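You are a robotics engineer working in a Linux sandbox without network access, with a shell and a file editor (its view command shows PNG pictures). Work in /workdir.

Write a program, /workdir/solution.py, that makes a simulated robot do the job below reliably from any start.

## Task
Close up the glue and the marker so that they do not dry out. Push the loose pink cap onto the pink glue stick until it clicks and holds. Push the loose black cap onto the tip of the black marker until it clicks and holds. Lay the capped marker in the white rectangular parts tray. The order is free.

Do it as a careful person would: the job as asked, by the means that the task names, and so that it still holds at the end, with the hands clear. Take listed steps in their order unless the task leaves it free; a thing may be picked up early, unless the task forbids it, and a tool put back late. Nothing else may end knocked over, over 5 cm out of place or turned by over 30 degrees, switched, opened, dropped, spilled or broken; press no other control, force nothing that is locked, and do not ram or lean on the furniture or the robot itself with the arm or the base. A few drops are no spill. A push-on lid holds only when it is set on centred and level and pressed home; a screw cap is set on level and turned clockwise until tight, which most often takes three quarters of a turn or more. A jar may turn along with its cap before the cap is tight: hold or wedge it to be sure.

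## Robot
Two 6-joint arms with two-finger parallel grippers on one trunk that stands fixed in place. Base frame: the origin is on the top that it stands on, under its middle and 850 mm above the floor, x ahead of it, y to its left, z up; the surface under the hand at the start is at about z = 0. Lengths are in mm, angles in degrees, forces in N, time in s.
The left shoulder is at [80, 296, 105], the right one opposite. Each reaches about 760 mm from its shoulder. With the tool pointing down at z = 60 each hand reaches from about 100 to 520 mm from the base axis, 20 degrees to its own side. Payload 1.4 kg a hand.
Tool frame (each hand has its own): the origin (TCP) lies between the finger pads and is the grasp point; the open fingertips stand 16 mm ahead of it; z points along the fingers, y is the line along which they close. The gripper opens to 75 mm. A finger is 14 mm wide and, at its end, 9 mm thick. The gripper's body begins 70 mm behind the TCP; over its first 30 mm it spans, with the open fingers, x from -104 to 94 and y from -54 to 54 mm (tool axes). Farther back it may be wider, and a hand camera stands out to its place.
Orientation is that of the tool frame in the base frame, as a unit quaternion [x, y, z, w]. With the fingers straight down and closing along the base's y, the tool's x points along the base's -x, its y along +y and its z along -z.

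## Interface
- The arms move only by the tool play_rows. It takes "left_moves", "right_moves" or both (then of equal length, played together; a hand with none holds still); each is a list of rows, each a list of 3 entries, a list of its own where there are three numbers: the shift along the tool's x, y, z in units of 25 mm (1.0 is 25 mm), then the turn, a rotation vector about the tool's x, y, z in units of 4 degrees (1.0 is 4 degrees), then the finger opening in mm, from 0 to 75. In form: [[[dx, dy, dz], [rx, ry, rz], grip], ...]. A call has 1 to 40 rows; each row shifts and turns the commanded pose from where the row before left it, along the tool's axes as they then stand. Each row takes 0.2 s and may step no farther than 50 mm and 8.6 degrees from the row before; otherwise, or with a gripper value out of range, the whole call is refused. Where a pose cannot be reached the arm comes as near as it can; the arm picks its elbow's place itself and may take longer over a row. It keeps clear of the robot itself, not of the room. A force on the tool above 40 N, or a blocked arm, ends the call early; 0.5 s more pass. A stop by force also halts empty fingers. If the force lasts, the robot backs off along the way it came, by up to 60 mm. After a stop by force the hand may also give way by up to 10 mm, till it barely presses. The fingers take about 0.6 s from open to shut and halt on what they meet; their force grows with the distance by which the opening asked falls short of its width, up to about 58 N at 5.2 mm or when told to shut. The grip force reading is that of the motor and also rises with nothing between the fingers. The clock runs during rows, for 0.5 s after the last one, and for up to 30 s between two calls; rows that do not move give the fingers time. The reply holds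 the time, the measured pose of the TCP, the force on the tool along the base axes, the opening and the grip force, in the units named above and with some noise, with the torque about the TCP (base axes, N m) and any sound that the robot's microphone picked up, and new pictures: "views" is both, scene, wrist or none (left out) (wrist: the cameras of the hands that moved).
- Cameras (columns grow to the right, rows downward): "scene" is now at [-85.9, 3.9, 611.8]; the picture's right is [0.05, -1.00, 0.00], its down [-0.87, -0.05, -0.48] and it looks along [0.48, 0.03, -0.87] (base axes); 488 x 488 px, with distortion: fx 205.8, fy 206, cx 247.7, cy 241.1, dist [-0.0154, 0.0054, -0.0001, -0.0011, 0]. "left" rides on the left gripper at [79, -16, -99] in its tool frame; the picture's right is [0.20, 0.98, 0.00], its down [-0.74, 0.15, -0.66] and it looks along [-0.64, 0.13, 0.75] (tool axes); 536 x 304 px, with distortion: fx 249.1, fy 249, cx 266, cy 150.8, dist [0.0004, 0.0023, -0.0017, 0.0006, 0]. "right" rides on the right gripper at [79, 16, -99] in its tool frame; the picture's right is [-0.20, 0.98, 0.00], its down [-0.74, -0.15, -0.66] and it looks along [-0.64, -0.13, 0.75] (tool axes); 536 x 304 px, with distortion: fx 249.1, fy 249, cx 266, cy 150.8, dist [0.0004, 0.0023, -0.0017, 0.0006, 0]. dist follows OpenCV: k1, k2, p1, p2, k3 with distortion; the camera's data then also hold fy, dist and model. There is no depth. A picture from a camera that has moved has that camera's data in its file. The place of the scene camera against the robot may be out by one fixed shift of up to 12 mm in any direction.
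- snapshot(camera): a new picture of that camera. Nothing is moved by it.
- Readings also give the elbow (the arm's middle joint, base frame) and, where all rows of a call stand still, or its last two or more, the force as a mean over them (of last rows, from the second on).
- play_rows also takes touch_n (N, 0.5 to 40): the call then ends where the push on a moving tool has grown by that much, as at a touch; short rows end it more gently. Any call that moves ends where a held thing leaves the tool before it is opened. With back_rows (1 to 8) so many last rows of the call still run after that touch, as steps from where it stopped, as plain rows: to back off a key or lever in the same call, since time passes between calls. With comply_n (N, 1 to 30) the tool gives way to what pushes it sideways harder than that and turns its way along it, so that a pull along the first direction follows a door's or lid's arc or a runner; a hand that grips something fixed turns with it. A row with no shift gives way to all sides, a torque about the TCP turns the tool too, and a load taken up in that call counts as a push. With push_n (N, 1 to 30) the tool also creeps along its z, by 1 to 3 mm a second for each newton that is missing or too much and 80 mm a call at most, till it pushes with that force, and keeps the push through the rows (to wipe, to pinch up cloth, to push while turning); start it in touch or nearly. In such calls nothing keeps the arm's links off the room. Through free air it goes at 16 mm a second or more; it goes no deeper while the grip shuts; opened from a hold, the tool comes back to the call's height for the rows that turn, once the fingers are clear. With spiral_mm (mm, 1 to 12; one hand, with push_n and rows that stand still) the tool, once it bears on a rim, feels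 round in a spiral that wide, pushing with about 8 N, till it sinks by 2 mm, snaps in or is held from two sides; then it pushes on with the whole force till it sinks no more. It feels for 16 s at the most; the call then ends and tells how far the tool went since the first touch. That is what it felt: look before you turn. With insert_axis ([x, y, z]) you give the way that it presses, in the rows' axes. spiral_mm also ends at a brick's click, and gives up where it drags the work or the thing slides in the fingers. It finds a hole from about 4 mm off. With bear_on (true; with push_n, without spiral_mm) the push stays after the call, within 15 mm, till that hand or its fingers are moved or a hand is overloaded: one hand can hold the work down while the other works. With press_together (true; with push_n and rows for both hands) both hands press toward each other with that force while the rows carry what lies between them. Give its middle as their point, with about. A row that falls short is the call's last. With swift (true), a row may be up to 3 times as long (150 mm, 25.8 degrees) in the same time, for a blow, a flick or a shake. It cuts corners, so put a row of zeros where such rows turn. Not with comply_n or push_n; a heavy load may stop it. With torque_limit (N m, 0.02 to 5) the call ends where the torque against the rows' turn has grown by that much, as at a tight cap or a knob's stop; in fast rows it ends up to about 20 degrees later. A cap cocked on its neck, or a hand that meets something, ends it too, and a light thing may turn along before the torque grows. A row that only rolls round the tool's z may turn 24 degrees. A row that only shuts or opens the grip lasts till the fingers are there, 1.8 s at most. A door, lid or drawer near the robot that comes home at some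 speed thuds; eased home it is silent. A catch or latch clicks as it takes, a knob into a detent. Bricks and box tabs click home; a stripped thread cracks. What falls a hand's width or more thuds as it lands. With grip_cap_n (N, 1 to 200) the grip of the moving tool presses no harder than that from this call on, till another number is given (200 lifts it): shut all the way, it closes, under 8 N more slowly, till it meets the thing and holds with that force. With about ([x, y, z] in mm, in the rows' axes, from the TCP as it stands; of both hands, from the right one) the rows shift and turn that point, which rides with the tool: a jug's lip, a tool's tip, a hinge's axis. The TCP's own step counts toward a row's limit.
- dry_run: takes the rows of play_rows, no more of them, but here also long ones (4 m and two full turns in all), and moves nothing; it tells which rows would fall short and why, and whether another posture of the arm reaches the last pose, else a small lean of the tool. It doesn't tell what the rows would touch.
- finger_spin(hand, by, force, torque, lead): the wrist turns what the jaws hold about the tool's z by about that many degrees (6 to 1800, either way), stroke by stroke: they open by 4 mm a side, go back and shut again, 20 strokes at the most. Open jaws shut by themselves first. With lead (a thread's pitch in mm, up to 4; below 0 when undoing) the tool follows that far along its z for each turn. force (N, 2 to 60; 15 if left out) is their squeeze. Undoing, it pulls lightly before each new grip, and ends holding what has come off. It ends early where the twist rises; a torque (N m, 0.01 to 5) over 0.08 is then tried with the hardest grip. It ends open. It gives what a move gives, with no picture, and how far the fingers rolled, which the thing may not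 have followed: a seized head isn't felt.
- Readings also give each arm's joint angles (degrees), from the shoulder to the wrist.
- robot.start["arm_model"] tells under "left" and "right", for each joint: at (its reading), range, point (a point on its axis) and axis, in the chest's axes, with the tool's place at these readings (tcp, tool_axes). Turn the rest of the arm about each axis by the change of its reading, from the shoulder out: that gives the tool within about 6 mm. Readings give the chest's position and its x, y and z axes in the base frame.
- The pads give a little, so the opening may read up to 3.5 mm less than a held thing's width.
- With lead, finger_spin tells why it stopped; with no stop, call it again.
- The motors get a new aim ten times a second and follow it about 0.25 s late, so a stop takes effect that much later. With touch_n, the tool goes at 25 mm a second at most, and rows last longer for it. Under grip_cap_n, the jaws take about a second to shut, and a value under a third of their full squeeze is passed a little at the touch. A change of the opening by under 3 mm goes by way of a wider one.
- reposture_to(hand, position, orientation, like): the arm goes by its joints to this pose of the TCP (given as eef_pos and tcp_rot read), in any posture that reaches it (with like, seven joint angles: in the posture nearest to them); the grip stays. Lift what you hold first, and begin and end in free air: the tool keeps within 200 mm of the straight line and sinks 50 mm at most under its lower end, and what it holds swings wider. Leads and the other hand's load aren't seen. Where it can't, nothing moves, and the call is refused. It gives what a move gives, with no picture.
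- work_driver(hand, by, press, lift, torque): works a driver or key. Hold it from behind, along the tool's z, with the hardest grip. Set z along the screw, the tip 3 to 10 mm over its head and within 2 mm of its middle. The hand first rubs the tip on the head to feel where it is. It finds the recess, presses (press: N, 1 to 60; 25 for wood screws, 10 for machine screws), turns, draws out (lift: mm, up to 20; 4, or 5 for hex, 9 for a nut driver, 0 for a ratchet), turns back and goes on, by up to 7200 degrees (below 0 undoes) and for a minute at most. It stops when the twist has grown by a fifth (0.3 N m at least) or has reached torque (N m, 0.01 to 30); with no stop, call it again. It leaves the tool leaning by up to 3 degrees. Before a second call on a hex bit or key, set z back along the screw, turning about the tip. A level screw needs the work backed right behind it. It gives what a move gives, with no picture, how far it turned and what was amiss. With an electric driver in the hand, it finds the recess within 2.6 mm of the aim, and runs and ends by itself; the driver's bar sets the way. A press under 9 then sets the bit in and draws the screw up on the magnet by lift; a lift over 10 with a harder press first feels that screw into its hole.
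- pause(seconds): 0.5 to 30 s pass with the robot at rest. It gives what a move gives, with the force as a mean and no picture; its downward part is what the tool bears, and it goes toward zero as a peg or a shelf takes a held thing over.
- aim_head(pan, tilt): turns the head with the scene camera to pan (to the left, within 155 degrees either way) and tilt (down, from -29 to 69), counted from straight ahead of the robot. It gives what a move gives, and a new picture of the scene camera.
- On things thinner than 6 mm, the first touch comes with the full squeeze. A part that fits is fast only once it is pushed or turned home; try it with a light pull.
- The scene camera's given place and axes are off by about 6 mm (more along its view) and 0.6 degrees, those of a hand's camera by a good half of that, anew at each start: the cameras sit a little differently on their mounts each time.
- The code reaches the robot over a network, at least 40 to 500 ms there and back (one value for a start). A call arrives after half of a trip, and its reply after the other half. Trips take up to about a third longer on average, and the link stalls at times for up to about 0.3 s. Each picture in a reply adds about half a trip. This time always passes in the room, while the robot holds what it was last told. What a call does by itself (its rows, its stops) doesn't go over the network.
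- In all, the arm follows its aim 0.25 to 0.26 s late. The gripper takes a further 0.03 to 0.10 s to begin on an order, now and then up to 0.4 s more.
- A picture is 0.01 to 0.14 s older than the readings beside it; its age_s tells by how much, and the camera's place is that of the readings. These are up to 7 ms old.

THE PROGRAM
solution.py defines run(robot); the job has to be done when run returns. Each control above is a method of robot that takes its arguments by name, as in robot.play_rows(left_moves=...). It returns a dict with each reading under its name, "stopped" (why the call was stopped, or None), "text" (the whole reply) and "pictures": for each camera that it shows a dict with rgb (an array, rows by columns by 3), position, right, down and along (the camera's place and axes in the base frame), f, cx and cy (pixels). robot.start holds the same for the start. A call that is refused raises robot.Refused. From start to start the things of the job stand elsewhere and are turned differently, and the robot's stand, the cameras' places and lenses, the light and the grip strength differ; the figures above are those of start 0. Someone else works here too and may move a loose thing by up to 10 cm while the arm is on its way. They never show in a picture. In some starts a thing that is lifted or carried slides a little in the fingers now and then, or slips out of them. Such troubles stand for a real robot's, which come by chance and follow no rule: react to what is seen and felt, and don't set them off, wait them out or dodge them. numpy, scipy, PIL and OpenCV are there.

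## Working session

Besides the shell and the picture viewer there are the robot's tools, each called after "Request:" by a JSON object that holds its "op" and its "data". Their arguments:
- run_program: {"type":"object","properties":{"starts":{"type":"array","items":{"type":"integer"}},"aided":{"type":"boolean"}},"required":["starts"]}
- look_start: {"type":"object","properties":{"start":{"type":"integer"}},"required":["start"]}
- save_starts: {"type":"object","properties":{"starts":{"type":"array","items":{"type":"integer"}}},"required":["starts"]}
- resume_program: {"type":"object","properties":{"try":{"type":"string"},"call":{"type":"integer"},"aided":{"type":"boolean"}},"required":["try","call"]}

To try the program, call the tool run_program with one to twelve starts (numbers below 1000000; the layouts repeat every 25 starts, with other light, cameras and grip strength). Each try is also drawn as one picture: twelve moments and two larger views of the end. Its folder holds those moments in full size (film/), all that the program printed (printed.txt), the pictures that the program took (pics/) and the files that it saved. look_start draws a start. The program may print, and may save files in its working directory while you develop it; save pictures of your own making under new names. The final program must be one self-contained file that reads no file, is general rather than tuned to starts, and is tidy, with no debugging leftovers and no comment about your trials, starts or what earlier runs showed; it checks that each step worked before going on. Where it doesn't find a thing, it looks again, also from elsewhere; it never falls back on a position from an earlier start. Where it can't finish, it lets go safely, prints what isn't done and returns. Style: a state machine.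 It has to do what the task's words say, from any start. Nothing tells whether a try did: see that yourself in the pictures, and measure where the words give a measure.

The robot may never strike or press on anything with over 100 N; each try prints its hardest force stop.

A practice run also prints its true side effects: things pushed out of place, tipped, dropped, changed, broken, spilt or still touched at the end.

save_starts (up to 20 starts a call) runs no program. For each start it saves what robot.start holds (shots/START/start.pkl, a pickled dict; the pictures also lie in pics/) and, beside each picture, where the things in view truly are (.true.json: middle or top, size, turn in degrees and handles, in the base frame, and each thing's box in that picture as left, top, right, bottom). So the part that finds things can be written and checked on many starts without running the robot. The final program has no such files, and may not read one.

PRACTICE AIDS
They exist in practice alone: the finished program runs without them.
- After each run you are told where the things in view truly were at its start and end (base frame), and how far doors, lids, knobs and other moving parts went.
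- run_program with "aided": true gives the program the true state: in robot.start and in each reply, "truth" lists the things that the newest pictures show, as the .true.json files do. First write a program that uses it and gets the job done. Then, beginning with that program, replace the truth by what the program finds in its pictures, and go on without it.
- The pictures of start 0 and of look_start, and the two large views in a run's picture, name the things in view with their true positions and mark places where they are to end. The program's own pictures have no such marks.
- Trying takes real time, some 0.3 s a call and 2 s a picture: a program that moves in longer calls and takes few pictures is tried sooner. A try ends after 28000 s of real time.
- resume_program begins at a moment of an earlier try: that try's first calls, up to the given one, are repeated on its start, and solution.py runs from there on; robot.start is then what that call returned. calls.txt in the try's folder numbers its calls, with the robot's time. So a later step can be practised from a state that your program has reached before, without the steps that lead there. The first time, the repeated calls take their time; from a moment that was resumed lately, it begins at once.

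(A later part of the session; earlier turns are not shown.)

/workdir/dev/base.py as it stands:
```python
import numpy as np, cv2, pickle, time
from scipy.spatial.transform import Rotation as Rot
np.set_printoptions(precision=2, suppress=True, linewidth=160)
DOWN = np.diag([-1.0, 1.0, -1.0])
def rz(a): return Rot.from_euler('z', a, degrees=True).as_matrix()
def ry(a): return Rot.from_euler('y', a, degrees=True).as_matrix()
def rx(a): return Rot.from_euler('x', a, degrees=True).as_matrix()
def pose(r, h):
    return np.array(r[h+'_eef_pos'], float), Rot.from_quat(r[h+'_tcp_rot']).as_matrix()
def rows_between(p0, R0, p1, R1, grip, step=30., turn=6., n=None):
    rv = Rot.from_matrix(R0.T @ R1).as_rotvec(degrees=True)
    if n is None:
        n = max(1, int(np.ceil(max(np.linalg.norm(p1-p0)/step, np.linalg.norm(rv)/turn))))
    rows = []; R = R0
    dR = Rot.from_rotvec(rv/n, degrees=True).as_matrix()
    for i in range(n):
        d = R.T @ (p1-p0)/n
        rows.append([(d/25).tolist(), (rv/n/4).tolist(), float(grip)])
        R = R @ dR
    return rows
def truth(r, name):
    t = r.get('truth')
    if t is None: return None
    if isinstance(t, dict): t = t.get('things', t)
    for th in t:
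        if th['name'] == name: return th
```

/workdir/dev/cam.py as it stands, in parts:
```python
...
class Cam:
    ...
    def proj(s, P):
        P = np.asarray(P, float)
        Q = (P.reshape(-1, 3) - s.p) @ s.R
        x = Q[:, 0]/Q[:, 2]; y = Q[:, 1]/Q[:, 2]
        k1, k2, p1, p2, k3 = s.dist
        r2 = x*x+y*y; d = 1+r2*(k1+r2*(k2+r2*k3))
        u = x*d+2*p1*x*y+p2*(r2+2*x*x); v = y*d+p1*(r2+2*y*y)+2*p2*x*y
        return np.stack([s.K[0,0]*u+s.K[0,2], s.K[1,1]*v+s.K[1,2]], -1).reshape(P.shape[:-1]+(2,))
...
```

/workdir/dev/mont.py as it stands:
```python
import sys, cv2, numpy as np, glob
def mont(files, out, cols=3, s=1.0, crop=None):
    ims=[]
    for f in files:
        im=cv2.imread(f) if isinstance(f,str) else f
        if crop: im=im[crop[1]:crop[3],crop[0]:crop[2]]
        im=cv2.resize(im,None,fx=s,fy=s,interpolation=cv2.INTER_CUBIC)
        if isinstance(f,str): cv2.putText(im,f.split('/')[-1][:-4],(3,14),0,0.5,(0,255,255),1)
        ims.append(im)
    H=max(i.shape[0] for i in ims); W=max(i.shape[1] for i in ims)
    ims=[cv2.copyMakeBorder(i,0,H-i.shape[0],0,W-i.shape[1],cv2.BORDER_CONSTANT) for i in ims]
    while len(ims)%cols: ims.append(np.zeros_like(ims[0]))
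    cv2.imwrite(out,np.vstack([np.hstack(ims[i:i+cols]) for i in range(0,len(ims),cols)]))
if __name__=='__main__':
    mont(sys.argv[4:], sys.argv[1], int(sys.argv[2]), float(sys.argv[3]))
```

View /tmp/m.png

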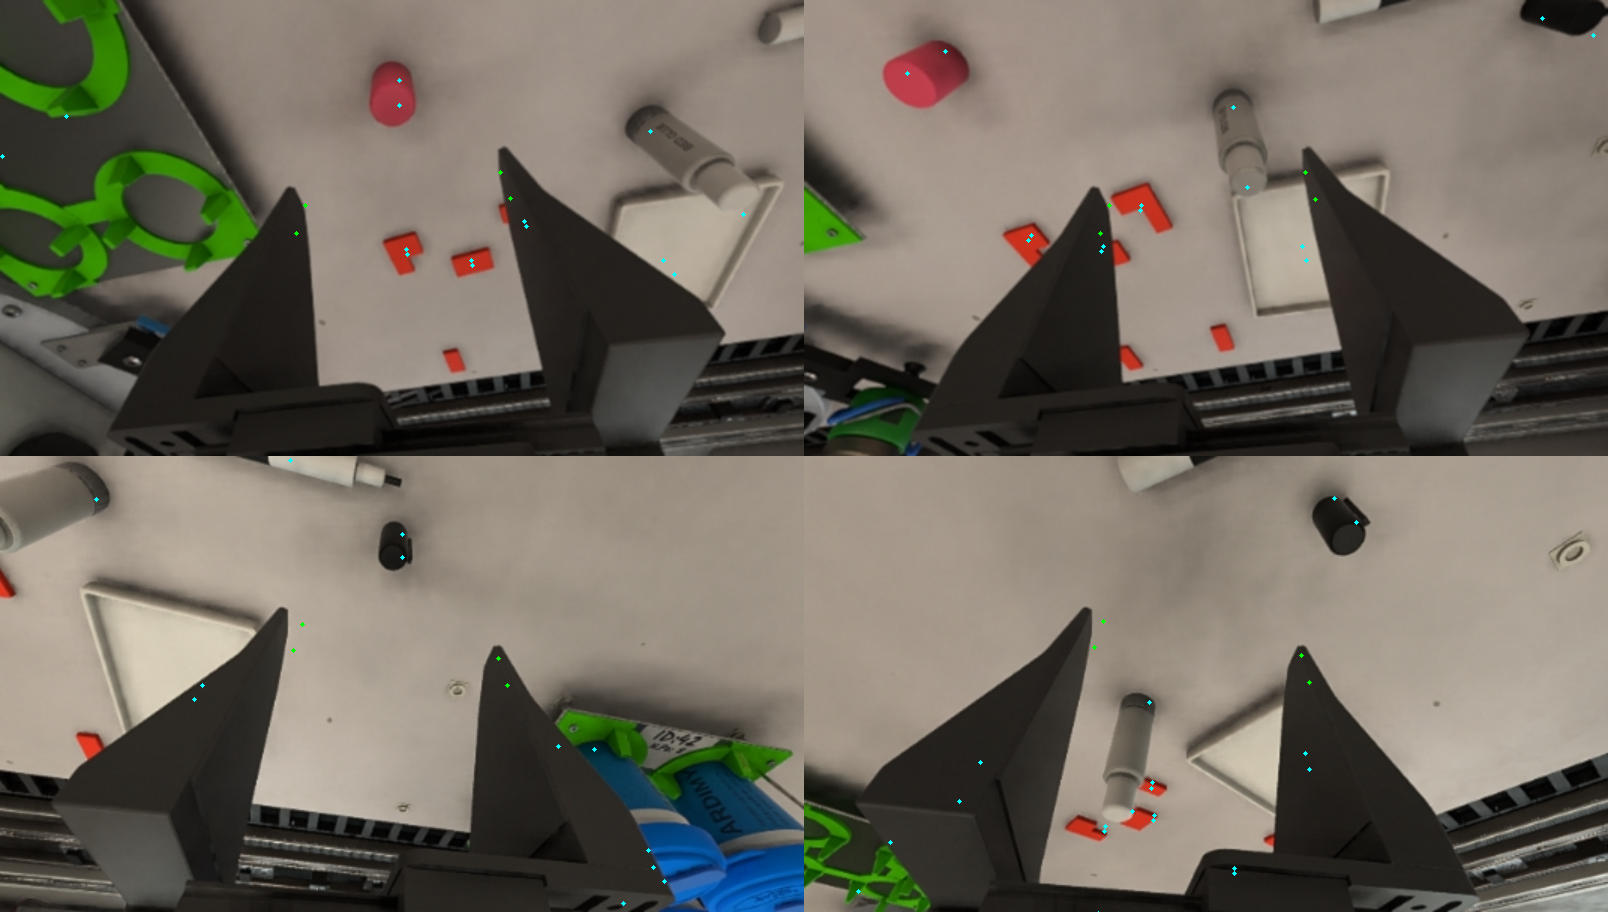

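```bash
cd /workdir; python3 -c "
import sys; sys.path.insert(0,'dev')
from base import *; from cam import *
from mont import mont
ims=[]
for h in ('left','right'):
  for i in range(0,12):
    s=pickle.load(open(f'shots/{i}/start.pkl','rb'))
    c=Cam(s['pictures'][h]); p,R=pose(s,h)
    im=cv2.resize(c.rgb[80:160,160:380,::-1],None,fx=2,fy=2,interpolation=cv2.INTER_CUBIC)
    for y in (-37.5,37.5):
        for z in (0,16):
            uv=c.proj(p+R@[0,y,z])-[160,80]; cv2.circle(im,tuple(int(x) for x in (uv+.5)*2),2,(0,255,0),-1)
    ims.append(im)
mont(ims,'/tmp/m.png',4)
"
```

```text
(no output)
```

View /tmp/m.png

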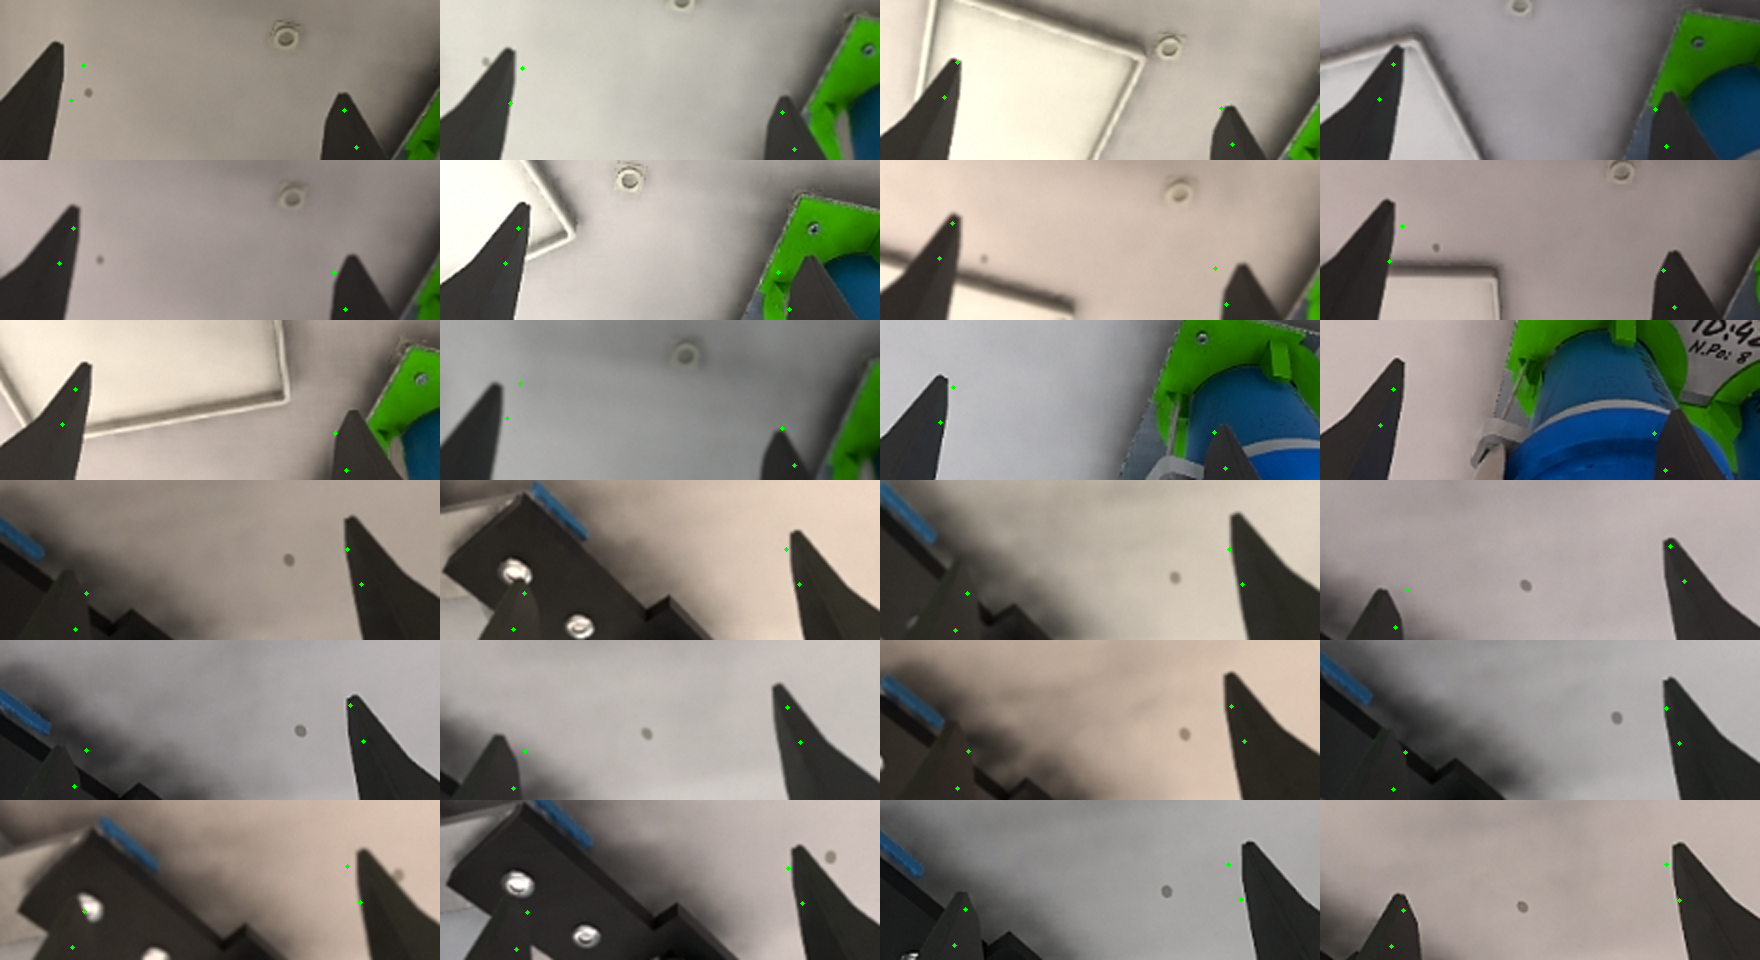

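```bash
cd /workdir; cat > dev/kin.py <<'EOF'
import numpy as np
from scipy.spatial.transform import Rotation as Rot
def rodr(v):
    a = np.linalg.norm(v)
    if a < 1e-12: return np.eye(3)
    k = v/a; K = np.array([[0,-k[2],k[1]],[k[2],0,-k[0]],[-k[1],k[0],0]])
    return np.eye(3)+np.sin(a)*K+(1-np.cos(a))*K@K
class Kin:
    def __init__(s, start, h):
        m = start['arm_model'][h]
        s.idx = [i for i, r in enumerate(m['range']) if r[1] > r[0]]
        c = np.array(start['chest position'])
        s.q0 = np.array(m['at'])[s.idx]; s.rng = np.array(m['range'])[s.idx]
        s.pt = np.array(m['point'])[s.idx]+c
        ax = np.array(m['axis'])[s.idx]; s.ax = ax/np.linalg.norm(ax, axis=1, keepdims=True)
        s.tcp = np.array(m['tcp'])+c
        u,_,vt = np.linalg.svd(np.array(m['tool_axes']).T); s.R = u@vt
    def fk(s, q):
        R = np.eye(3); t = np.zeros(3); P = []; A = []
        for i in range(6):
            P.append(R@s.pt[i]+t); A.append(R@s.ax[i])
            Ri = rodr(s.ax[i]*np.radians(q[i]-s.q0[i]))
            t = t+R@(s.pt[i]-Ri@s.pt[i]); R = R@Ri
        return R@s.tcp+t, R@s.R, np.array(P), np.array(A)
    def ik(s, p, R, q=None):
        q = (s.q0 if q is None else np.array(q, float)).copy()
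        for it in range(60):
            t, Q, P, A = s.fk(q)
            e = np.r_[p-t, 150*Rot.from_matrix(R@Q.T).as_rotvec()]
            if np.linalg.norm(e) < 0.2: break
            J = np.r_[np.cross(A, t-P).T, 150*A.T]
            dq = np.degrees(np.linalg.solve(J.T@J+25*np.eye(6), J.T@e))
            q = q+dq*min(1, 20/np.abs(dq).max())
        m = np.minimum(q-s.rng[:,0], s.rng[:,1]-q)
        return q, (m.min() if np.linalg.norm(e) < 0.5 else -99)
EOF
python3 -c "
import sys; sys.path.insert(0,'dev')
from base import *; from kin import *
s=pickle.load(open('shots/0/start.pkl','rb'))
K={h:Kin(s,h) for h in ('left','right')}
log=pickle.load(open('runs/003_start0/log.pkl','rb'))
for h,r in log[::2]:
    q=np.array(r[h+'_joint angles'])[K[h].idx]; t,Q,_,_=K[h].fk(q); p,R=pose(r,h)
    print(h,t-p,Rot.from_matrix(R@Q.T).as_rotvec(degrees=True))
k=K['right']
for z in (10,30,60,110,140,200):
  for pitch in (-30,-15,0,10,20,30,45,60,90):
    ok=[rr for rr in range(60,800,10) if k.ik(np.array([60+rr,-300,z]),ry(-pitch)@DOWN)[1]>2]
    print(z,pitch,(ok[0],ok[-1]) if ok else None,end='; ')
  print()
"
```

```text
right [ 0.24 -0.23  0.23] [0.09 0.02 0.14]
right [0.15 0.14 0.17] [0.01 0.02 0.03]
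right [0.25 0.31 0.27] [0.01 0.02 0.13]
right [ 0.18 -0.21  0.06] [-0.01  0.03 -0.05]
left [-0.06  0.27 -0.24] [-0.07 -0.05 -0.04]
left [-0.11  0.23 -0.05] [-0.06 -0.08 -0.04]
left [0.32 0.05 0.3 ] [-0.08  0.09 -0.01]
10 -30 (60, 290); 10 -15 (60, 380); 10 0 (60, 460); 10 10 (60, 510); 10 20 (60, 550); 10 30 (70, 600); 10 45 (140, 660); 10 60 (280, 710); 10 90 (530, 770); 
30 -30 (60, 270); 30 -15 (60, 360); 30 0 (60, 450); 30 10 (60, 500); 30 20 (60, 550); 30 30 (60, 590); 30 45 (130, 660); 30 60 (250, 710); 30 90 (500, 770); 
60 -30 (60, 230); 60 -15 (60, 340); 60 0 (60, 440); 60 10 (60, 490); 60 20 (60, 530); 60 30 (60, 580); 60 45 (110, 650); 60 60 (180, 710); 60 90 (450, 770); 
110 -30 None; 110 -15 (80, 250); 110 0 (60, 390); 110 10 (60, 460); 110 20 (60, 510); 110 30 (60, 560); 110 45 (70, 630); 110 60 (150, 690); 110 90 (350, 770); 
140 -30 None; 140 -15 None; 140 0 (100, 340); 140 10 (80, 430); 140 20 (70, 490); 140 30 (60, 540); 140 45 (60, 610); 140 60 (130, 680); 140 90 (320, 770); 
200 -30 None; 200 -15 None; 200 0 None; 200 10 (190, 320); 200 20 (130, 430); 200 30 (90, 500); 200 45 (60, 580); 200 60 (60, 650); 200 90 (220, 750); 
```

```bash
cd /workdir; cat > dev/e2.py <<'EOF'
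def run(robot):
    r = robot.start
    log = []
    cmd = {h: pose(r, h) for h in ('left', 'right')}
    def go(h, p, R, grip=75, views='wrist', **kw):
        p = np.array(p, float)
        rows = rows_between(*cmd[h], p, R, grip)
        r = robot.play_rows(**{h+'_moves': rows}, views=views, **kw)
        cmd[h] = (p, R)
        q, Q = pose(r, h)
        print(h, 'cmd', p, 'err', q-p, 'rot err', Rot.from_matrix(Q@R.T).as_rotvec(degrees=True), 'F', r[h+'_wrist_force'], r['stopped'], r['time_s'])
        log.append((h, r, p, R))
        return r
    R = rz(20) @ ry(-10) @ DOWN
    p = np.array([345., -125, 90])
    go('right', p, R)
    for ax in range(3):
        for d in (1, 1, 1, 1, -1, -1, -1, -1, -1, 1):
            p = p + np.eye(3)[ax]*d
            go('right', p, R)
    for d in ([20,0,0],[-20,0,0],[0,20,0],[0,-20,0],[0,0,20],[0,0,-20], [0,0,-30],[0,0,30]):
        p = p + d
        go('right', p, R)
    for R in (rz(60) @ ry(-10) @ DOWN, rz(-30) @ ry(-10) @ DOWN, rz(20) @ ry(-30) @ DOWN, rz(20) @ DOWN):
        go('right', p, R)
    for g in (55, 35, 16, 0):
        go('right', p, R, grip=g)
    pickle.dump(log, open('log.pkl', 'wb'))
EOF
cat dev/base.py dev/e2.py > solution.py
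```

```text
(no output)
```

Request:
{"op": "run_program", "data": {"starts": [2], "aided": true}}

```text
start 2: the program ran to its end; ended at 66 s after 47 calls; force stops 0; side effects: none; picture: runs/004_start2/film.png
truly, at the start (base frame, mm): glue stick middle [291.0, 39.0, 44.0], turned 74.0 degrees; marker middle [290.0, 129.0, 8.0], turned 0.0 degrees; piece tray top [497.0, 194.0, 4.0], turned -6.0 degrees; marker cap middle [320.0, 191.0, 18.0], turned -90.0 degrees; coffee spoon middle [445.0, 343.0, 93.0], turned -111.0 degrees; suction tool middle [525.0, -358.0, 60.0], turned -152.0 degrees; puzzle tray middle [497.0, 194.0, 6.0], turned -6.0 degrees; cup lid middle [457.0, 390.0, 120.0], turned -100.0 degrees; stepped puzzle piece middle [411.0, -162.0, 3.0], turned -174.0 degrees; lid stopper middle [438.0, 398.0, 132.0], turned to 0.0 degrees (shut 0.0, open 80.0); cup middle [452.0, 382.0, 76.0], turned -100.0 degrees; cup pallet middle [250.0, -355.0, 25.0], turned -90.0 degrees; puzzle tile middle [435.0, -109.0, 3.0], turned -84.0 degrees; lid stopper middle [555.0, 379.0, 132.0], turned to 0.0 degrees (shut 0.0, open 80.0); glue cap middle [270.0, -140.0, 19.0], turned -90.0 degrees; cup lid middle [570.0, 393.0, 120.0], turned -54.0 degrees
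truly, at the end (base frame, mm): glue stick middle [291.0, 39.0, 44.0], turned 74.0 degrees; marker middle [290.0, 129.0, 8.0], turned 0.0 degrees; piece tray top [497.0, 194.0, 4.0], turned -6.0 degrees; glue cap middle [270.0, -140.0, 19.0], turned -90.0 degrees; stepped puzzle piece middle [411.0, -162.0, 3.0], turned -174.0 degrees; L-shaped puzzle piece middle [399.0, -64.0, 3.0], turned -172.0 degrees; puzzle tile middle [435.0, -109.0, 3.0], turned -84.0 degrees; marker cap middle [320.0, 191.0, 18.0], turned -90.0 degrees; coffee spoon middle [445.0, 343.0, 93.0], turned -111.0 degrees; puzzle tray middle [497.0, 194.0, 6.0], turned -6.0 degrees; cup lid middle [457.0, 390.0, 120.0], turned -100.0 degrees; lid stopper middle [438.0, 398.0, 132.0], turned to 0.0 degrees (shut 0.0, open 80.0); cup middle [452.0, 382.0, 76.0], turned -100.0 degrees; lid stopper middle [555.0, 379.0, 132.0], turned to 0.0 degrees (shut 0.0, open 80.0); cup lid middle [570.0, 393.0, 120.0], turned -54.0 degrees; cup pallet middle [250.0, -355.0, 25.0], turned -90.0 degrees
truly, parts that move: lid stopper turns from 0 (shut) to 80 (open) degrees: 0 at the start, 0 to 0 on the way, 0 at the end; lid stopper turns from 0 (shut) to 80 (open) degrees: 0 at the start, 0 to 0 on the way, 0 at the end
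, 0.5, -1.5] None 30.3
right cmd [ 345. -125.   94.] err [ 0.3  1.5 -0.7] rot err [ 0.34  0.04 -0.08] F [-1.3, -0.2, -1.6] None 31.5
right cmd [ 345. -125.   93.] err [0.4 1.5 0.3] rot err [ 0.36 -0.07 -0.08] F [-1.0, -0.6, -1.6] None 32.7
right cmd [ 345. -125.   92.] err [0.1 0.9 0.5] rot err [ 0.23  0.02 -0.2 ] F [1.3, 1.8, 0.4] None 34.0
right cmd [ 345. -125.   91.] err [-1.1  0.6  0.2] rot err [ 0.18  0.24 -0.09] F [2.6, 1.6, 0.8] None 35.2
right cmd [ 345. -125.   90.] err [-0.9  0.4  0.2] rot err [ 0.18  0.24 -0.09] F [0.9, 0.7, 0.5] None 36.4
right cmd [ 345. -125.   89.] err [-0.9  0.3  0.5] rot err [ 0.2   0.13 -0.09] F [1.9, 1.5, 1.1] None 37.6
right cmd [ 345. -125.   90.] err [-1.1  0.8 -0.3] rot err [ 0.2   0.13 -0.09] F [-0.7, -1.0, -1.1] None 38.8
right cmd [ 365. -125.   90.] err [0.4 0.7 0.1] rot err [ 0.18 -0.34 -0.22] F [-3.5, -2.2, -1.3] None 40.1
right cmd [ 345. -125.   90.] err [-1.3 -0.5 -0.7] rot err [0.03 0.33 0.13] F [4.4, 1.4, 0.5] None 41.3
right cmd [ 345. -105.   90.] err [-0.3  0.2 -0.7] rot err [ 0.21 -0.1   0.24] F [-3.4, -2.6, -1.6] None 42.5
right cmd [ 345. -125.   90.] err [-0.9  0.9 -0.7] rot err [-0.12  0.07 -0.23] F [4.0, 3.5, 1.0] None 43.7
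right cmd [ 345. -125.  110.] err [-0.7  0.5 -1.3] rot err [-0.1  -0.04 -0.23] F [-0.1, 0.0, -1.6] None 45.0
right cmd [ 345. -125.   90.] err [-0.6  0.9  1.8] rot err [-0.08 -0.15 -0.24] F [0.6, 1.8, 1.3] None 46.2
right cmd [ 345. -125.   60.] err [-1.5  0.9  1.8] rot err [-0.06 -0.26 -0.24] F [1.6, 0.4, 0.8] None 47.4
right cmd [ 345. -125.   90.] err [-0.9  1.1 -1.3] rot err [-0.11 -0.04 -0.12] F [-1.4, -0.6, -0.9] None 48.6
right cmd [ 345. -125.   90.] err [1.  0.2 0.5] rot err [-0.01 -0.05 -0.44] F [0.0, 0.6, -1.2] None 51.1
right cmd [ 345. -125.   90.] err [ 0.3  0.7 -0.5] rot err [0.2  0.22 0.48] F [-0.8, -0.9, -1.2] None 55.2
right cmd [ 345. -125.   90.] err [-0.8 -1.2 -0.5] rot err [-0.3   0.41 -0.02] F [1.0, 0.8, 0.0] None 58.0
right cmd [ 345. -125.   90.] err [ 0.3 -0.3  0.7] rot err [ 0.06 -0.34  0.04] F [-3.7, -2.1, -0.5] None 60.0
right cmd [ 345. -125.   90.] err [ 1.3 -0.3  0.6] rot err [-0.23 -0.04 -0.08] F [-3.4, -2.3, -1.9] None 61.5
right cmd [ 345. -125.   90.] err [ 0.4 -0.2 -0.8] rot err [-0.34 -0.06  0.04] F [2.2, 1.8, 0.1] None 62.9
right cmd [ 345. -125.   90.] err [ 0.3  0.1 -0.7] rot err [-0.02  0.11 -0.08] F [-0.1, 0.9, -1.9] None 64.3
right cmd [ 345. -125.   90.] err [ 0.5  0.1 -0.3] rot err [-0.13  0.09 -0.08] F [-1.6, 0.3, -1.3] None 65.9
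```

```bash
cd /workdir; cat > dev/a2.py <<'EOF'
import sys; sys.path.insert(0,'dev')
from base import *; from cam import *
from scipy.optimize import least_squares
log=pickle.load(open('runs/004_start2/log.pkl','rb'))
# red piece centroids
def reds(rgb):
    f=rgb.astype(float); a=np.clip(((f[...,0]-f[...,1])/(f[...,0]+20)-0.2)/0.45,0,1)
    n,lab,st,cen=cv2.connectedComponentsWithStats((a>0.5).astype(np.uint8))
    out=[]
    for i in range(1,n):
        if st[i,4]<25: continue
        m=cv2.dilate((lab==i).astype(np.uint8),np.ones((5,5),np.uint8))*a
        y,x=np.mgrid[:a.shape[0],:a.shape[1]]
        out.append(((m*x).sum()/m.sum(),(m*y).sum()/m.sum(),m.sum()))
    return np.array(out)
T=np.array([[435,-109,4.5],[411,-162,4.5],[399,-64,4.5]])
prev=None
for k,(h,r,pc,Rc) in enumerate(log[:43]):
    c=Cam(r['pictures'][h]); p,R=pose(r,h)
    d=reds(c.rgb)
    uv=c.proj(T); j=[np.argmin(np.linalg.norm(d[:,:2]-u,axis=1)) for u in uv]
    e=d[j,:2]-uv
    if prev is None: prev=e
    print(k,pc-log[0][2],'err',p-pc,'pix res',(e-prev).ravel())
print(prev)
from mont import mont
mont([log[i][1]['pictures']['right']['rgb'][...,::-1] for i in (0,39,40,41,44,46)],'/tmp/m.png',3)
EOF
python3 dev/a2.py
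```

```text
0 [0. 0. 0.] err [-0.5  1.   0.3] pix res [0. 0. 0. 0. 0. 0.]
1 [1. 0. 0.] err [-1.2  0.8  0.1] pix res [-0.24 -0.05 -0.2  -0.05 -0.3  -0.01]
2 [2. 0. 0.] err [-2.1  0.6  0.1] pix res [-0.06  0.19  0.05  0.18 -0.38  0.23]
3 [3. 0. 0.] err [-1.3  0.6  0.5] pix res [ 0.27 -0.11  0.31 -0.24 -0.75 -0.4 ]
4 [4. 0. 0.] err [-1.5  0.6  0.4] pix res [ 0.27  0.13  0.34 -0.04 -1.11 -0.34]
5 [3. 0. 0.] err [-1.2  1.3  0.8] pix res [ 1.17 -0.19  1.2  -0.34 -0.05 -0.82]
6 [2. 0. 0.] err [-0.7  1.  -0.3] pix res [ 1.17  0.03  1.25 -0.05 -0.08 -0.41]
7 [1. 0. 0.] err [-0.6  0.5 -1.1] pix res [ 0.89  0.19  0.93  0.12 -0.33 -0.24]
8 [0. 0. 0.] err [-0.5  0.7 -0.7] pix res [ 1.66  0.13  1.69  0.14  0.56 -0.4 ]
9 [-1.  0.  0.] err [-0.6  0.6 -0.5] pix res [ 2.03 -0.14  1.99 -0.1   1.   -0.68]
10 [0. 0. 0.] err [-1.2  0.4 -0.6] pix res [ 1.1   0.2   1.1   0.26  0.09 -0.13]
11 [0. 1. 0.] err [-1.2  0.2 -0.6] pix res [ 2.02 -0.34  2.07 -0.33  1.24 -0.78]
12 [0. 2. 0.] err [-1.9  0.1 -0.6] pix res [ 2.08 -0.54  2.09 -0.47  1.9  -0.79]
13 [0. 3. 0.] err [-1.   0.  -0.2] pix res [ 2.22 -0.52  2.24 -0.47  2.24 -0.81]
14 [0. 4. 0.] err [-0.9  0.5  0. ] pix res [ 2.14 -0.84  2.18 -0.9   2.98 -1.15]
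15 [0. 3. 0.] err [-0.6  1.3  0.1] pix res [ 1.83 -0.7   1.89 -0.78  2.66 -0.96]
16 [0. 2. 0.] err [-0.6  1.4  0. ] pix res [ 0.82 -0.38  0.85 -0.47  1.59 -0.45]
17 [0. 1. 0.] err [-1.1  1.6 -0.8] pix res [ 0.18  0.    0.11 -0.1   0.8   0.  ]
18 [0. 0. 0.] err [-0.4  1.5 -0.5] pix res [-0.23  0.33 -0.36  0.2  -0.23  0.3 ]
19 [ 0. -1.  0.] err [-0.7  1.6 -0.1] pix res [-0.16  0.12 -0.3   0.1  -0.47  0.06]
20 [0. 0. 0.] err [-0.4  0.8  0.1] pix res [-0.04  0.07 -0.12  0.01 -0.31 -0.  ]
21 [0. 0. 1.] err [-0.5  1.  -0.7] pix res [ 0.37  0.04  0.23  0.01  0.06 -0.16]
22 [0. 0. 2.] err [-0.7  1.5 -0.8] pix res [ 0.52  0.13  0.36  0.17  0.21 -0.05]
23 [0. 0. 3.] err [-0.4  0.7 -1.5] pix res [ 0.18  0.59  0.05  0.64 -0.19  0.5 ]
24 [0. 0. 4.] err [ 0.3  1.5 -0.7] pix res [ 0.35  0.03  0.39 -0.01  0.07 -0.3 ]
25 [0. 0. 3.] err [0.4 1.5 0.3] pix res [ 0.34  0.    0.41 -0.03  0.09 -0.35]
26 [0. 0. 2.] err [0.1 0.9 0.5] pix res [ 0.12 -0.16  0.01 -0.23 -0.4  -0.46]
27 [0. 0. 1.] err [-1.1  0.6  0.2] pix res [ 0.43  0.33  0.45  0.44 -0.07  0.26]
28 [0. 0. 0.] err [-0.9  0.4  0.2] pix res [ 0.06  0.02  0.08  0.03 -0.51 -0.12]
29 [ 0.  0. -1.] err [-0.9  0.3  0.5] pix res [-0.17  0.03 -0.24  0.04 -0.94 -0.1 ]
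30 [0. 0. 0.] err [-1.1  0.8 -0.3] pix res [ 0.65 -0.1   0.63 -0.13  0.12 -0.34]
31 [20.  0.  0.] err [0.4 0.7 0.1] pix res [ 1.66 -0.6   2.24 -1.53  8.1  -9.24]
32 [0. 0. 0.] err [-1.3 -0.5 -0.7] pix res [ 1.69  0.21  1.67  0.22 -0.31 -0.67]
33 [ 0. 20.  0.] err [-0.3  0.2 -0.7] pix res [ 2.19 -2.68  2.39 -3.97  7.9  -4.84]
34 [0. 0. 0.] err [-0.9  0.9 -0.7] pix res [ 1.11  0.19  1.07  0.08 -0.14 -0.26]
35 [ 0.  0. 20.] err [-0.7  0.5 -1.3] pix res [ 1.34  0.71  1.46  1.24  3.92 -2.26]
36 [0. 0. 0.] err [-0.6  0.9  1.8] pix res [ 1.15 -0.32  1.18 -0.38 -0.17 -0.91]
37 [  0.   0. -30.] err [-1.5  0.9  1.8] pix res [ 0.21 -1.31  0.3  -2.79 -1.81 -1.57]
38 [0. 0. 0.] err [-0.9  1.1 -1.3] pix res [ 1.19  0.14  1.16  0.03 -0.11 -0.35]
39 [0. 0. 0.] err [1.  0.2 0.5] pix res [3.02 2.27 8.3  5.01 2.89 2.82]
40 [0. 0. 0.] err [ 0.3  0.7 -0.5] pix res [ 12.39  -7.13  -5.38  -0.53  12.84 -11.52]
41 [0. 0. 0.] err [-0.8 -1.2 -0.5] pix res [ 5.9   5.66  5.83  5.24 12.67  3.83]
42 [0. 0. 0.] err [ 0.3 -0.3  0.7] pix res [-1.1  -4.18 -1.15 -3.94 -2.1  -4.73]
[[ 9.99  2.67]
 [11.51 -7.62]
 [11.7   4.42]]
```

View /tmp/m.png

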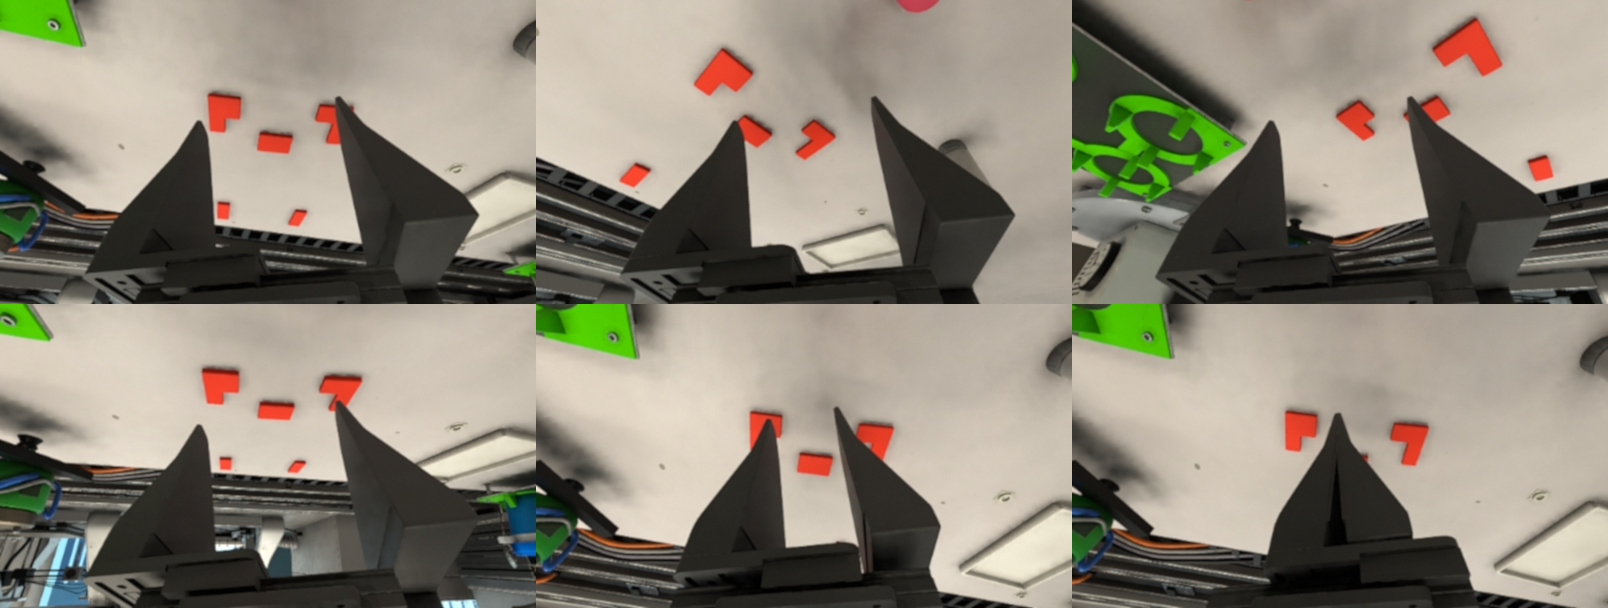

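```bash
cd /workdir; cat > dev/e3.py <<'EOF'
def run(robot):
    r = robot.start
    log = []
    cmd = {h: pose(r, h) for h in ('left', 'right')}
    def go(h, p, R, grip=75, views='wrist', **kw):
        p = np.array(p, float)
        rows = rows_between(*cmd[h], p, R, grip, step=40, turn=8)
        r = robot.play_rows(**{h+'_moves': rows}, views=views, **kw)
        cmd[h] = (p, R)
        q, Q = pose(r, h)
        print(h, 'cmd', p, 'err', q-p, 'rot err', Rot.from_matrix(Q@R.T).as_rotvec(degrees=True), 'F', r[h+'_wrist_force'], r['stopped'], r['time_s'])
        log.append((h, r, p, R))
        return r
    def snap(c):
        r = robot.snapshot(camera=c); log.append((c, r, None, None))
    go('left', [330, 200, 150], rz(-70) @ ry(-45) @ DOWN, views='none')
    go('right', [330, -70, 110], rz(0) @ ry(-5) @ DOWN, views='none')
    go('left', [330, 120, 170], rz(-80) @ ry(-45) @ DOWN, views='both')
    go('right', [330, -70, 110], rz(0) @ ry(-5) @ DOWN, grip=16, views='none'); snap('left')
    go('right', [330, -70, 110], rz(90) @ DOWN, grip=16, views='none'); snap('left')
    go('right', [330, -70, 110], rz(90) @ DOWN, grip=75, views='none'); snap('left')
    go('right', [330, -70, 110], rz(-60) @ DOWN, grip=75, views='none'); snap('left'); snap('scene')
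    pickle.dump(log, open('log.pkl', 'wb'))
EOF
cat dev/base.py dev/e3.py > solution.py
```

```text
(no output)
```

Request:
{"op": "run_program", "data": {"starts": [4], "aided": true}}

```text
start 4: the program ran to its end; ended at 17 s after 12 calls; force stops 0; side effects: none; picture: runs/005_start4/film.png
truly, at the start (base frame, mm): glue stick middle [159.0, 36.0, 44.0], turned -120.0 degrees; marker middle [290.0, 129.0, 8.0], turned 0.0 degrees; piece tray top [556.0, 65.0, 6.0], turned -156.0 degrees; coffee spoon middle [445.0, 343.0, 93.0], turned -111.0 degrees; marker cap middle [320.0, 191.0, 18.0], turned -90.0 degrees; suction tool middle [525.0, -358.0, 60.0], turned -152.0 degrees; cup lid middle [457.0, 390.0, 120.0], turned -100.0 degrees; lid stopper middle [438.0, 398.0, 132.0], turned to 0.0 degrees (shut 0.0, open 80.0); stepped puzzle piece middle [411.0, -162.0, 3.0], turned -174.0 degrees; cup middle [452.0, 382.0, 76.0], turned -100.0 degrees; cup pallet middle [250.0, -355.0, 25.0], turned -90.0 degrees; lid stopper middle [555.0, 379.0, 132.0], turned to 0.0 degrees (shut 0.0, open 80.0); puzzle tile middle [435.0, -109.0, 3.0], turned -84.0 degrees; glue cap middle [270.0, -140.0, 19.0], turned -90.0 degrees; coffee spoon middle [596.0, 352.0, 93.0], turned -67.0 degrees; cup lid middle [570.0, 393.0, 120.0], turned -54.0 degrees
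truly, at the end (base frame, mm): glue stick middle [159.0, 36.0, 44.0], turned -120.0 degrees; marker middle [290.0, 129.0, 8.0], turned 0.0 degrees; piece tray top [556.0, 65.0, 6.0], turned -156.0 degrees; L-shaped puzzle piece middle [399.0, -64.0, 3.0], turned -172.0 degrees; glue cap middle [270.0, -140.0, 19.0], turned -90.0 degrees; puzzle tile middle [435.0, -109.0, 3.0], turned -84.0 degrees; stepped puzzle piece middle [411.0, -162.0, 3.0], turned -174.0 degrees; marker cap middle [320.0, 191.0, 18.0], turned -90.0 degrees; coffee spoon middle [445.0, 343.0, 93.0], turned -111.0 degrees; puzzle bar middle [579.0, -38.0, 3.0], turned -178.0 degrees; puzzle tray middle [556.0, 65.0, 8.0], turned -156.0 degrees; puzzle bar middle [588.0, -146.0, 3.0], turned -176.0 degrees; cup lid middle [457.0, 390.0, 120.0], turned -100.0 degrees; lid stopper middle [438.0, 398.0, 132.0], turned to 0.0 degrees (shut 0.0, open 80.0); cup pallet middle [250.0, -355.0, 25.0], turned -90.0 degrees; cup middle [452.0, 382.0, 76.0], turned -100.0 degrees
truly, parts that move: lid stopper turns from 0 (shut) to 80 (open) degrees: 0 at the start, 0 to 0 on the way, 0 at the end; lid stopper turns from 0 (shut) to 80 (open) degrees: 0 at the start, 0 to 0 on the way, 0 at the end; lid stopper turns from 0 (shut) to 80 (open) degrees: 0 at the start, 0 to 0 on the way, 0 at the end
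left cmd [330. 200. 150.] err [ 0.4  0.7 -0.5] rot err [-0.04  0.08  0.42] F [-0.4, -1.1, -0.6] None 2.8
right cmd [330. -70. 110.] err [-2.3 -1.1 -1.7] rot err [-0.12  0.19  0.22] F [-3.3, -1.6, -1.1] None 4.6
left cmd [330. 120. 170.] err [-0.9  1.  -1.6] rot err [-0.43  0.14 -0.24] F [-2.2, 0.2, -2.5] None 5.9
right cmd [330. -70. 110.] err [-2. -1. -2.] rot err [-0.01  0.19  0.23] F [-2.4, -1.7, -0.1] None 7.2
right cmd [330. -70. 110.] err [ 1.2 -0.5 -0.1] rot err [ 0.    0.   -0.16] F [3.1, 2.6, -0.7] None 10.4
right cmd [330. -70. 110.] err [ 0.8  0.  -0.2] rot err [ 0.    0.   -0.08] F [2.6, 1.5, -0.4] None 11.9
right cmd [330. -70. 110.] err [-1.2 -0.2 -0.3] rot err [-0.3   0.17  0.25] F [4.1, 3.0, 1.6] None 16.5
```

```bash
cd /workdir; python3 -c "
import sys; sys.path.insert(0,'dev')
from base import *; from cam import *
from mont import mont
log=pickle.load(open('runs/005_start4/log.pkl','rb'))
ims=[]
for h,r,_,_ in log:
    for cn in r['pictures']:
        if cn=='right' : continue
        c=Cam(r['pictures'][cn]); im=c.rgb[...,::-1]
        im=(255*(im/255.)**0.6).astype(np.uint8)
        s=1.6
        off=np.zeros(2)
        if cn=='scene': im=im[130:320,150:480]; off=np.array([150,130]); s=2.6
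        im=cv2.resize(im,None,fx=s,fy=s,interpolation=cv2.INTER_CUBIC)
        if 'right_eef_pos' in r: p,R=pose(r,'right')
        def P(v): return tuple(int(x) for x in np.clip((c.proj(p+R@v)-off+.5)*s,-5000,5000))
        for z in (-70,-100):
            q=[(-104,-54),(94,-54),(94,54),(-104,54)]
            for i in range(4): cv2.line(im,P([*q[i],z]),P([*q[i-1],z]),(0,255,0) if z==-70 else (255,255,0),1)
        cv2.circle(im,P([0,0,0]),3,(0,0,255),-1); cv2.circle(im,P([79,16,-99]),3,(255,0,255),-1)
        ims.append(im)
mont(ims[1:],'/tmp/m.png',2)
"
```

```text
(no output)
```

View /tmp/m.png

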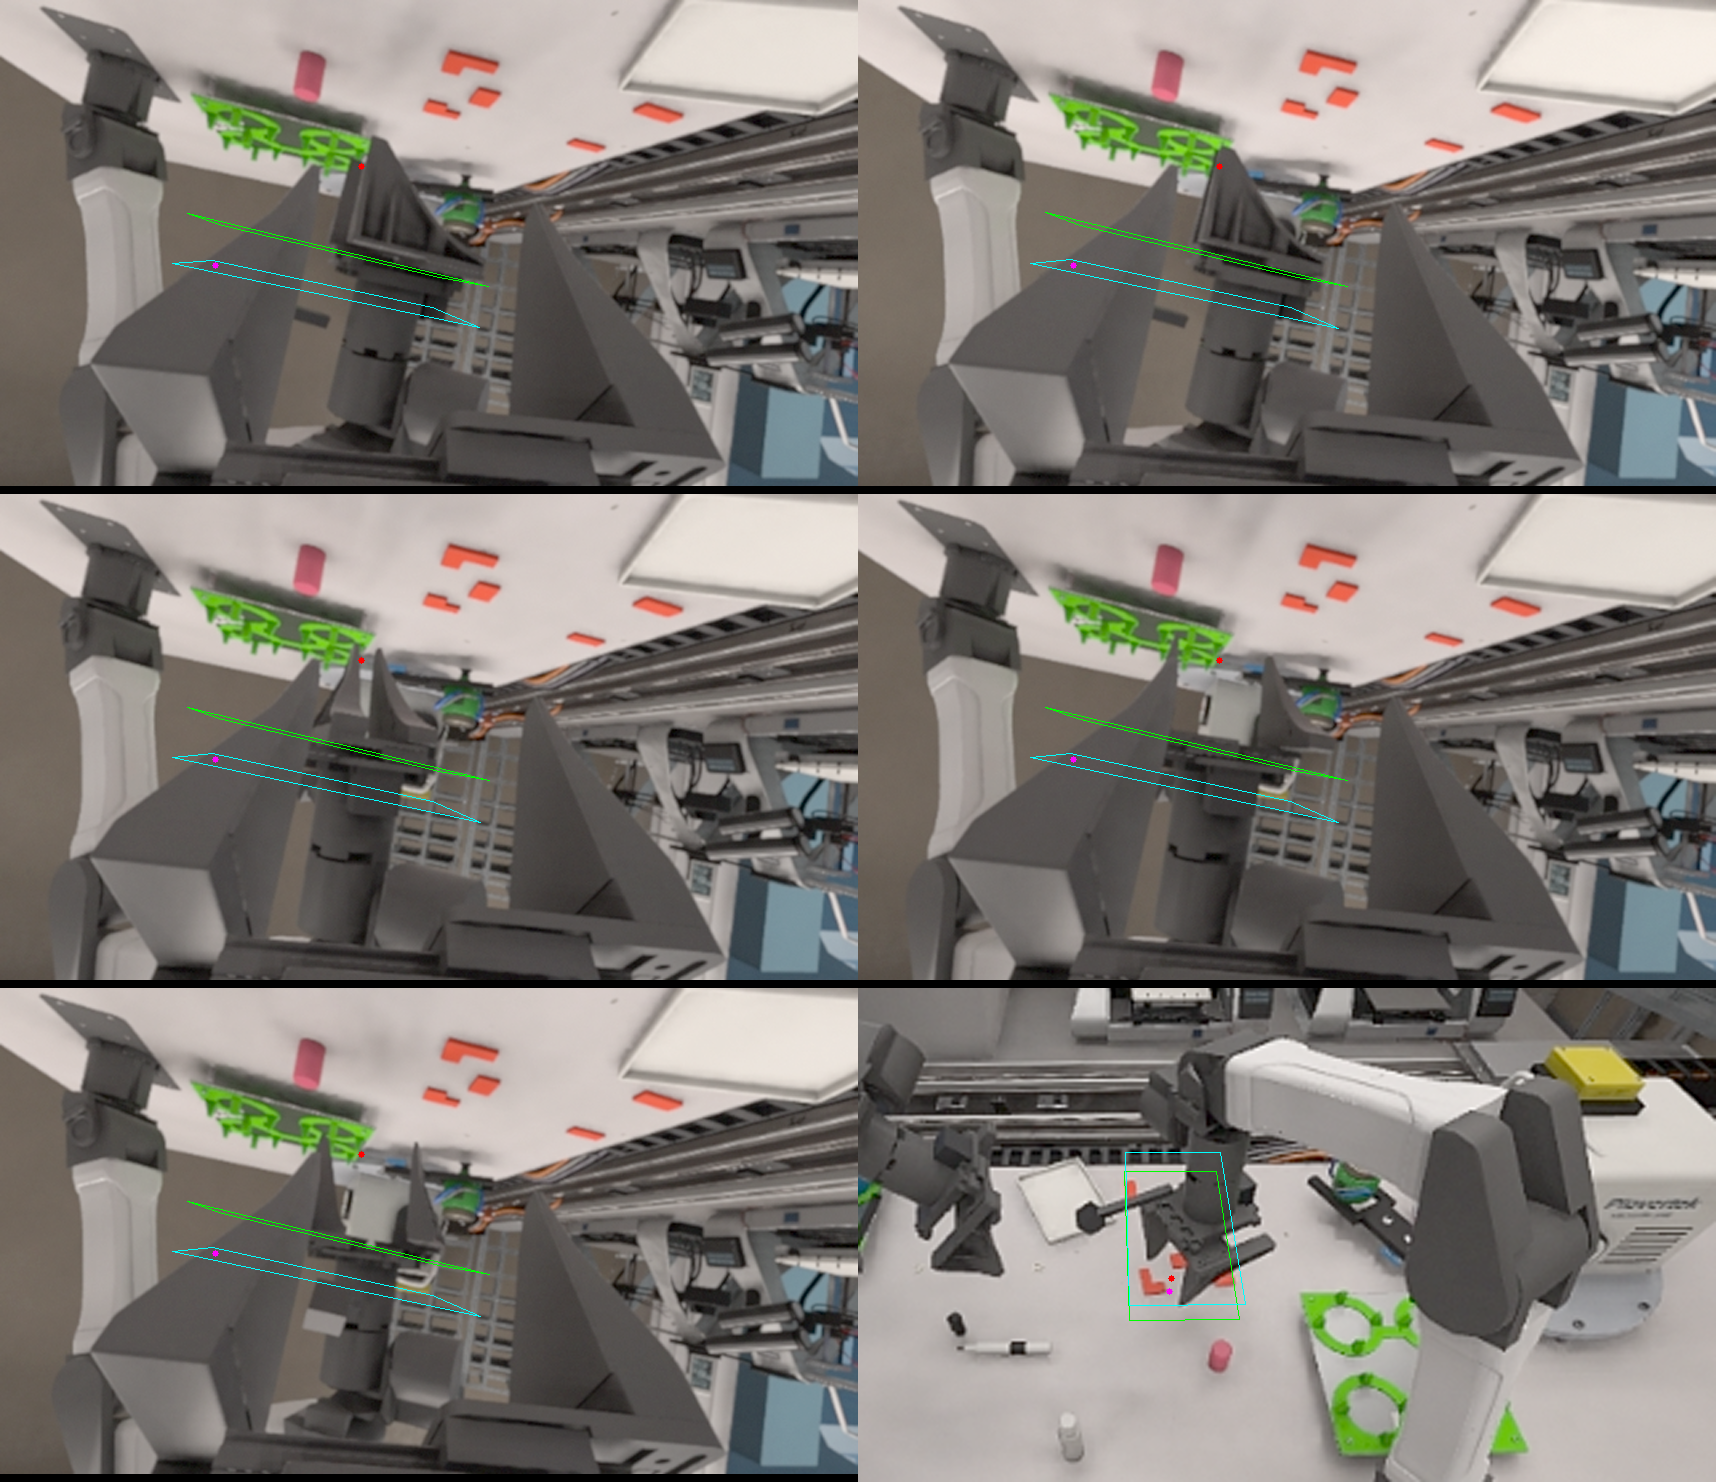

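```bash
cd /workdir; python3 -c "
import sys; sys.path.insert(0,'dev')
from base import *; from cam import *
from mont import mont
log=pickle.load(open('runs/004_start2/log.pkl','rb'))
ims=[]
for i in (42,44):
    r=log[i][1]; print(r['right_opening'])
    im=r['pictures']['right']['rgb'][...,::-1]
    im=(255*(im/255.)**0.55).astype(np.uint8)
    x0,y0=80,85
    im=cv2.resize(im[y0:,x0:490],None,fx=4,fy=4,interpolation=cv2.INTER_CUBIC)
    for x in range(x0,490,20): cv2.line(im,((x-x0)*4+2,0),((x-x0)*4+2,8),(0,0,255),1); cv2.putText(im,str(x),((x-x0)*4-10,20),0,0.4,(0,0,255),1)
    for y in range(100,304,20): cv2.line(im,(0,(y-y0)*4+2),(8,(y-y0)*4+2),(0,0,255),1); cv2.putText(im,str(y),(10,(y-y0)*4+6),0,0.4,(0,0,255),1)
    ims.append(im)
mont(ims,'/tmp/m.png',1)
print([l[1]['right_opening'] for l in log[42:]])
"
```

```text
74.9
35.1
[74.9, 55.1, 35.1, 15.7, 0.0]
```

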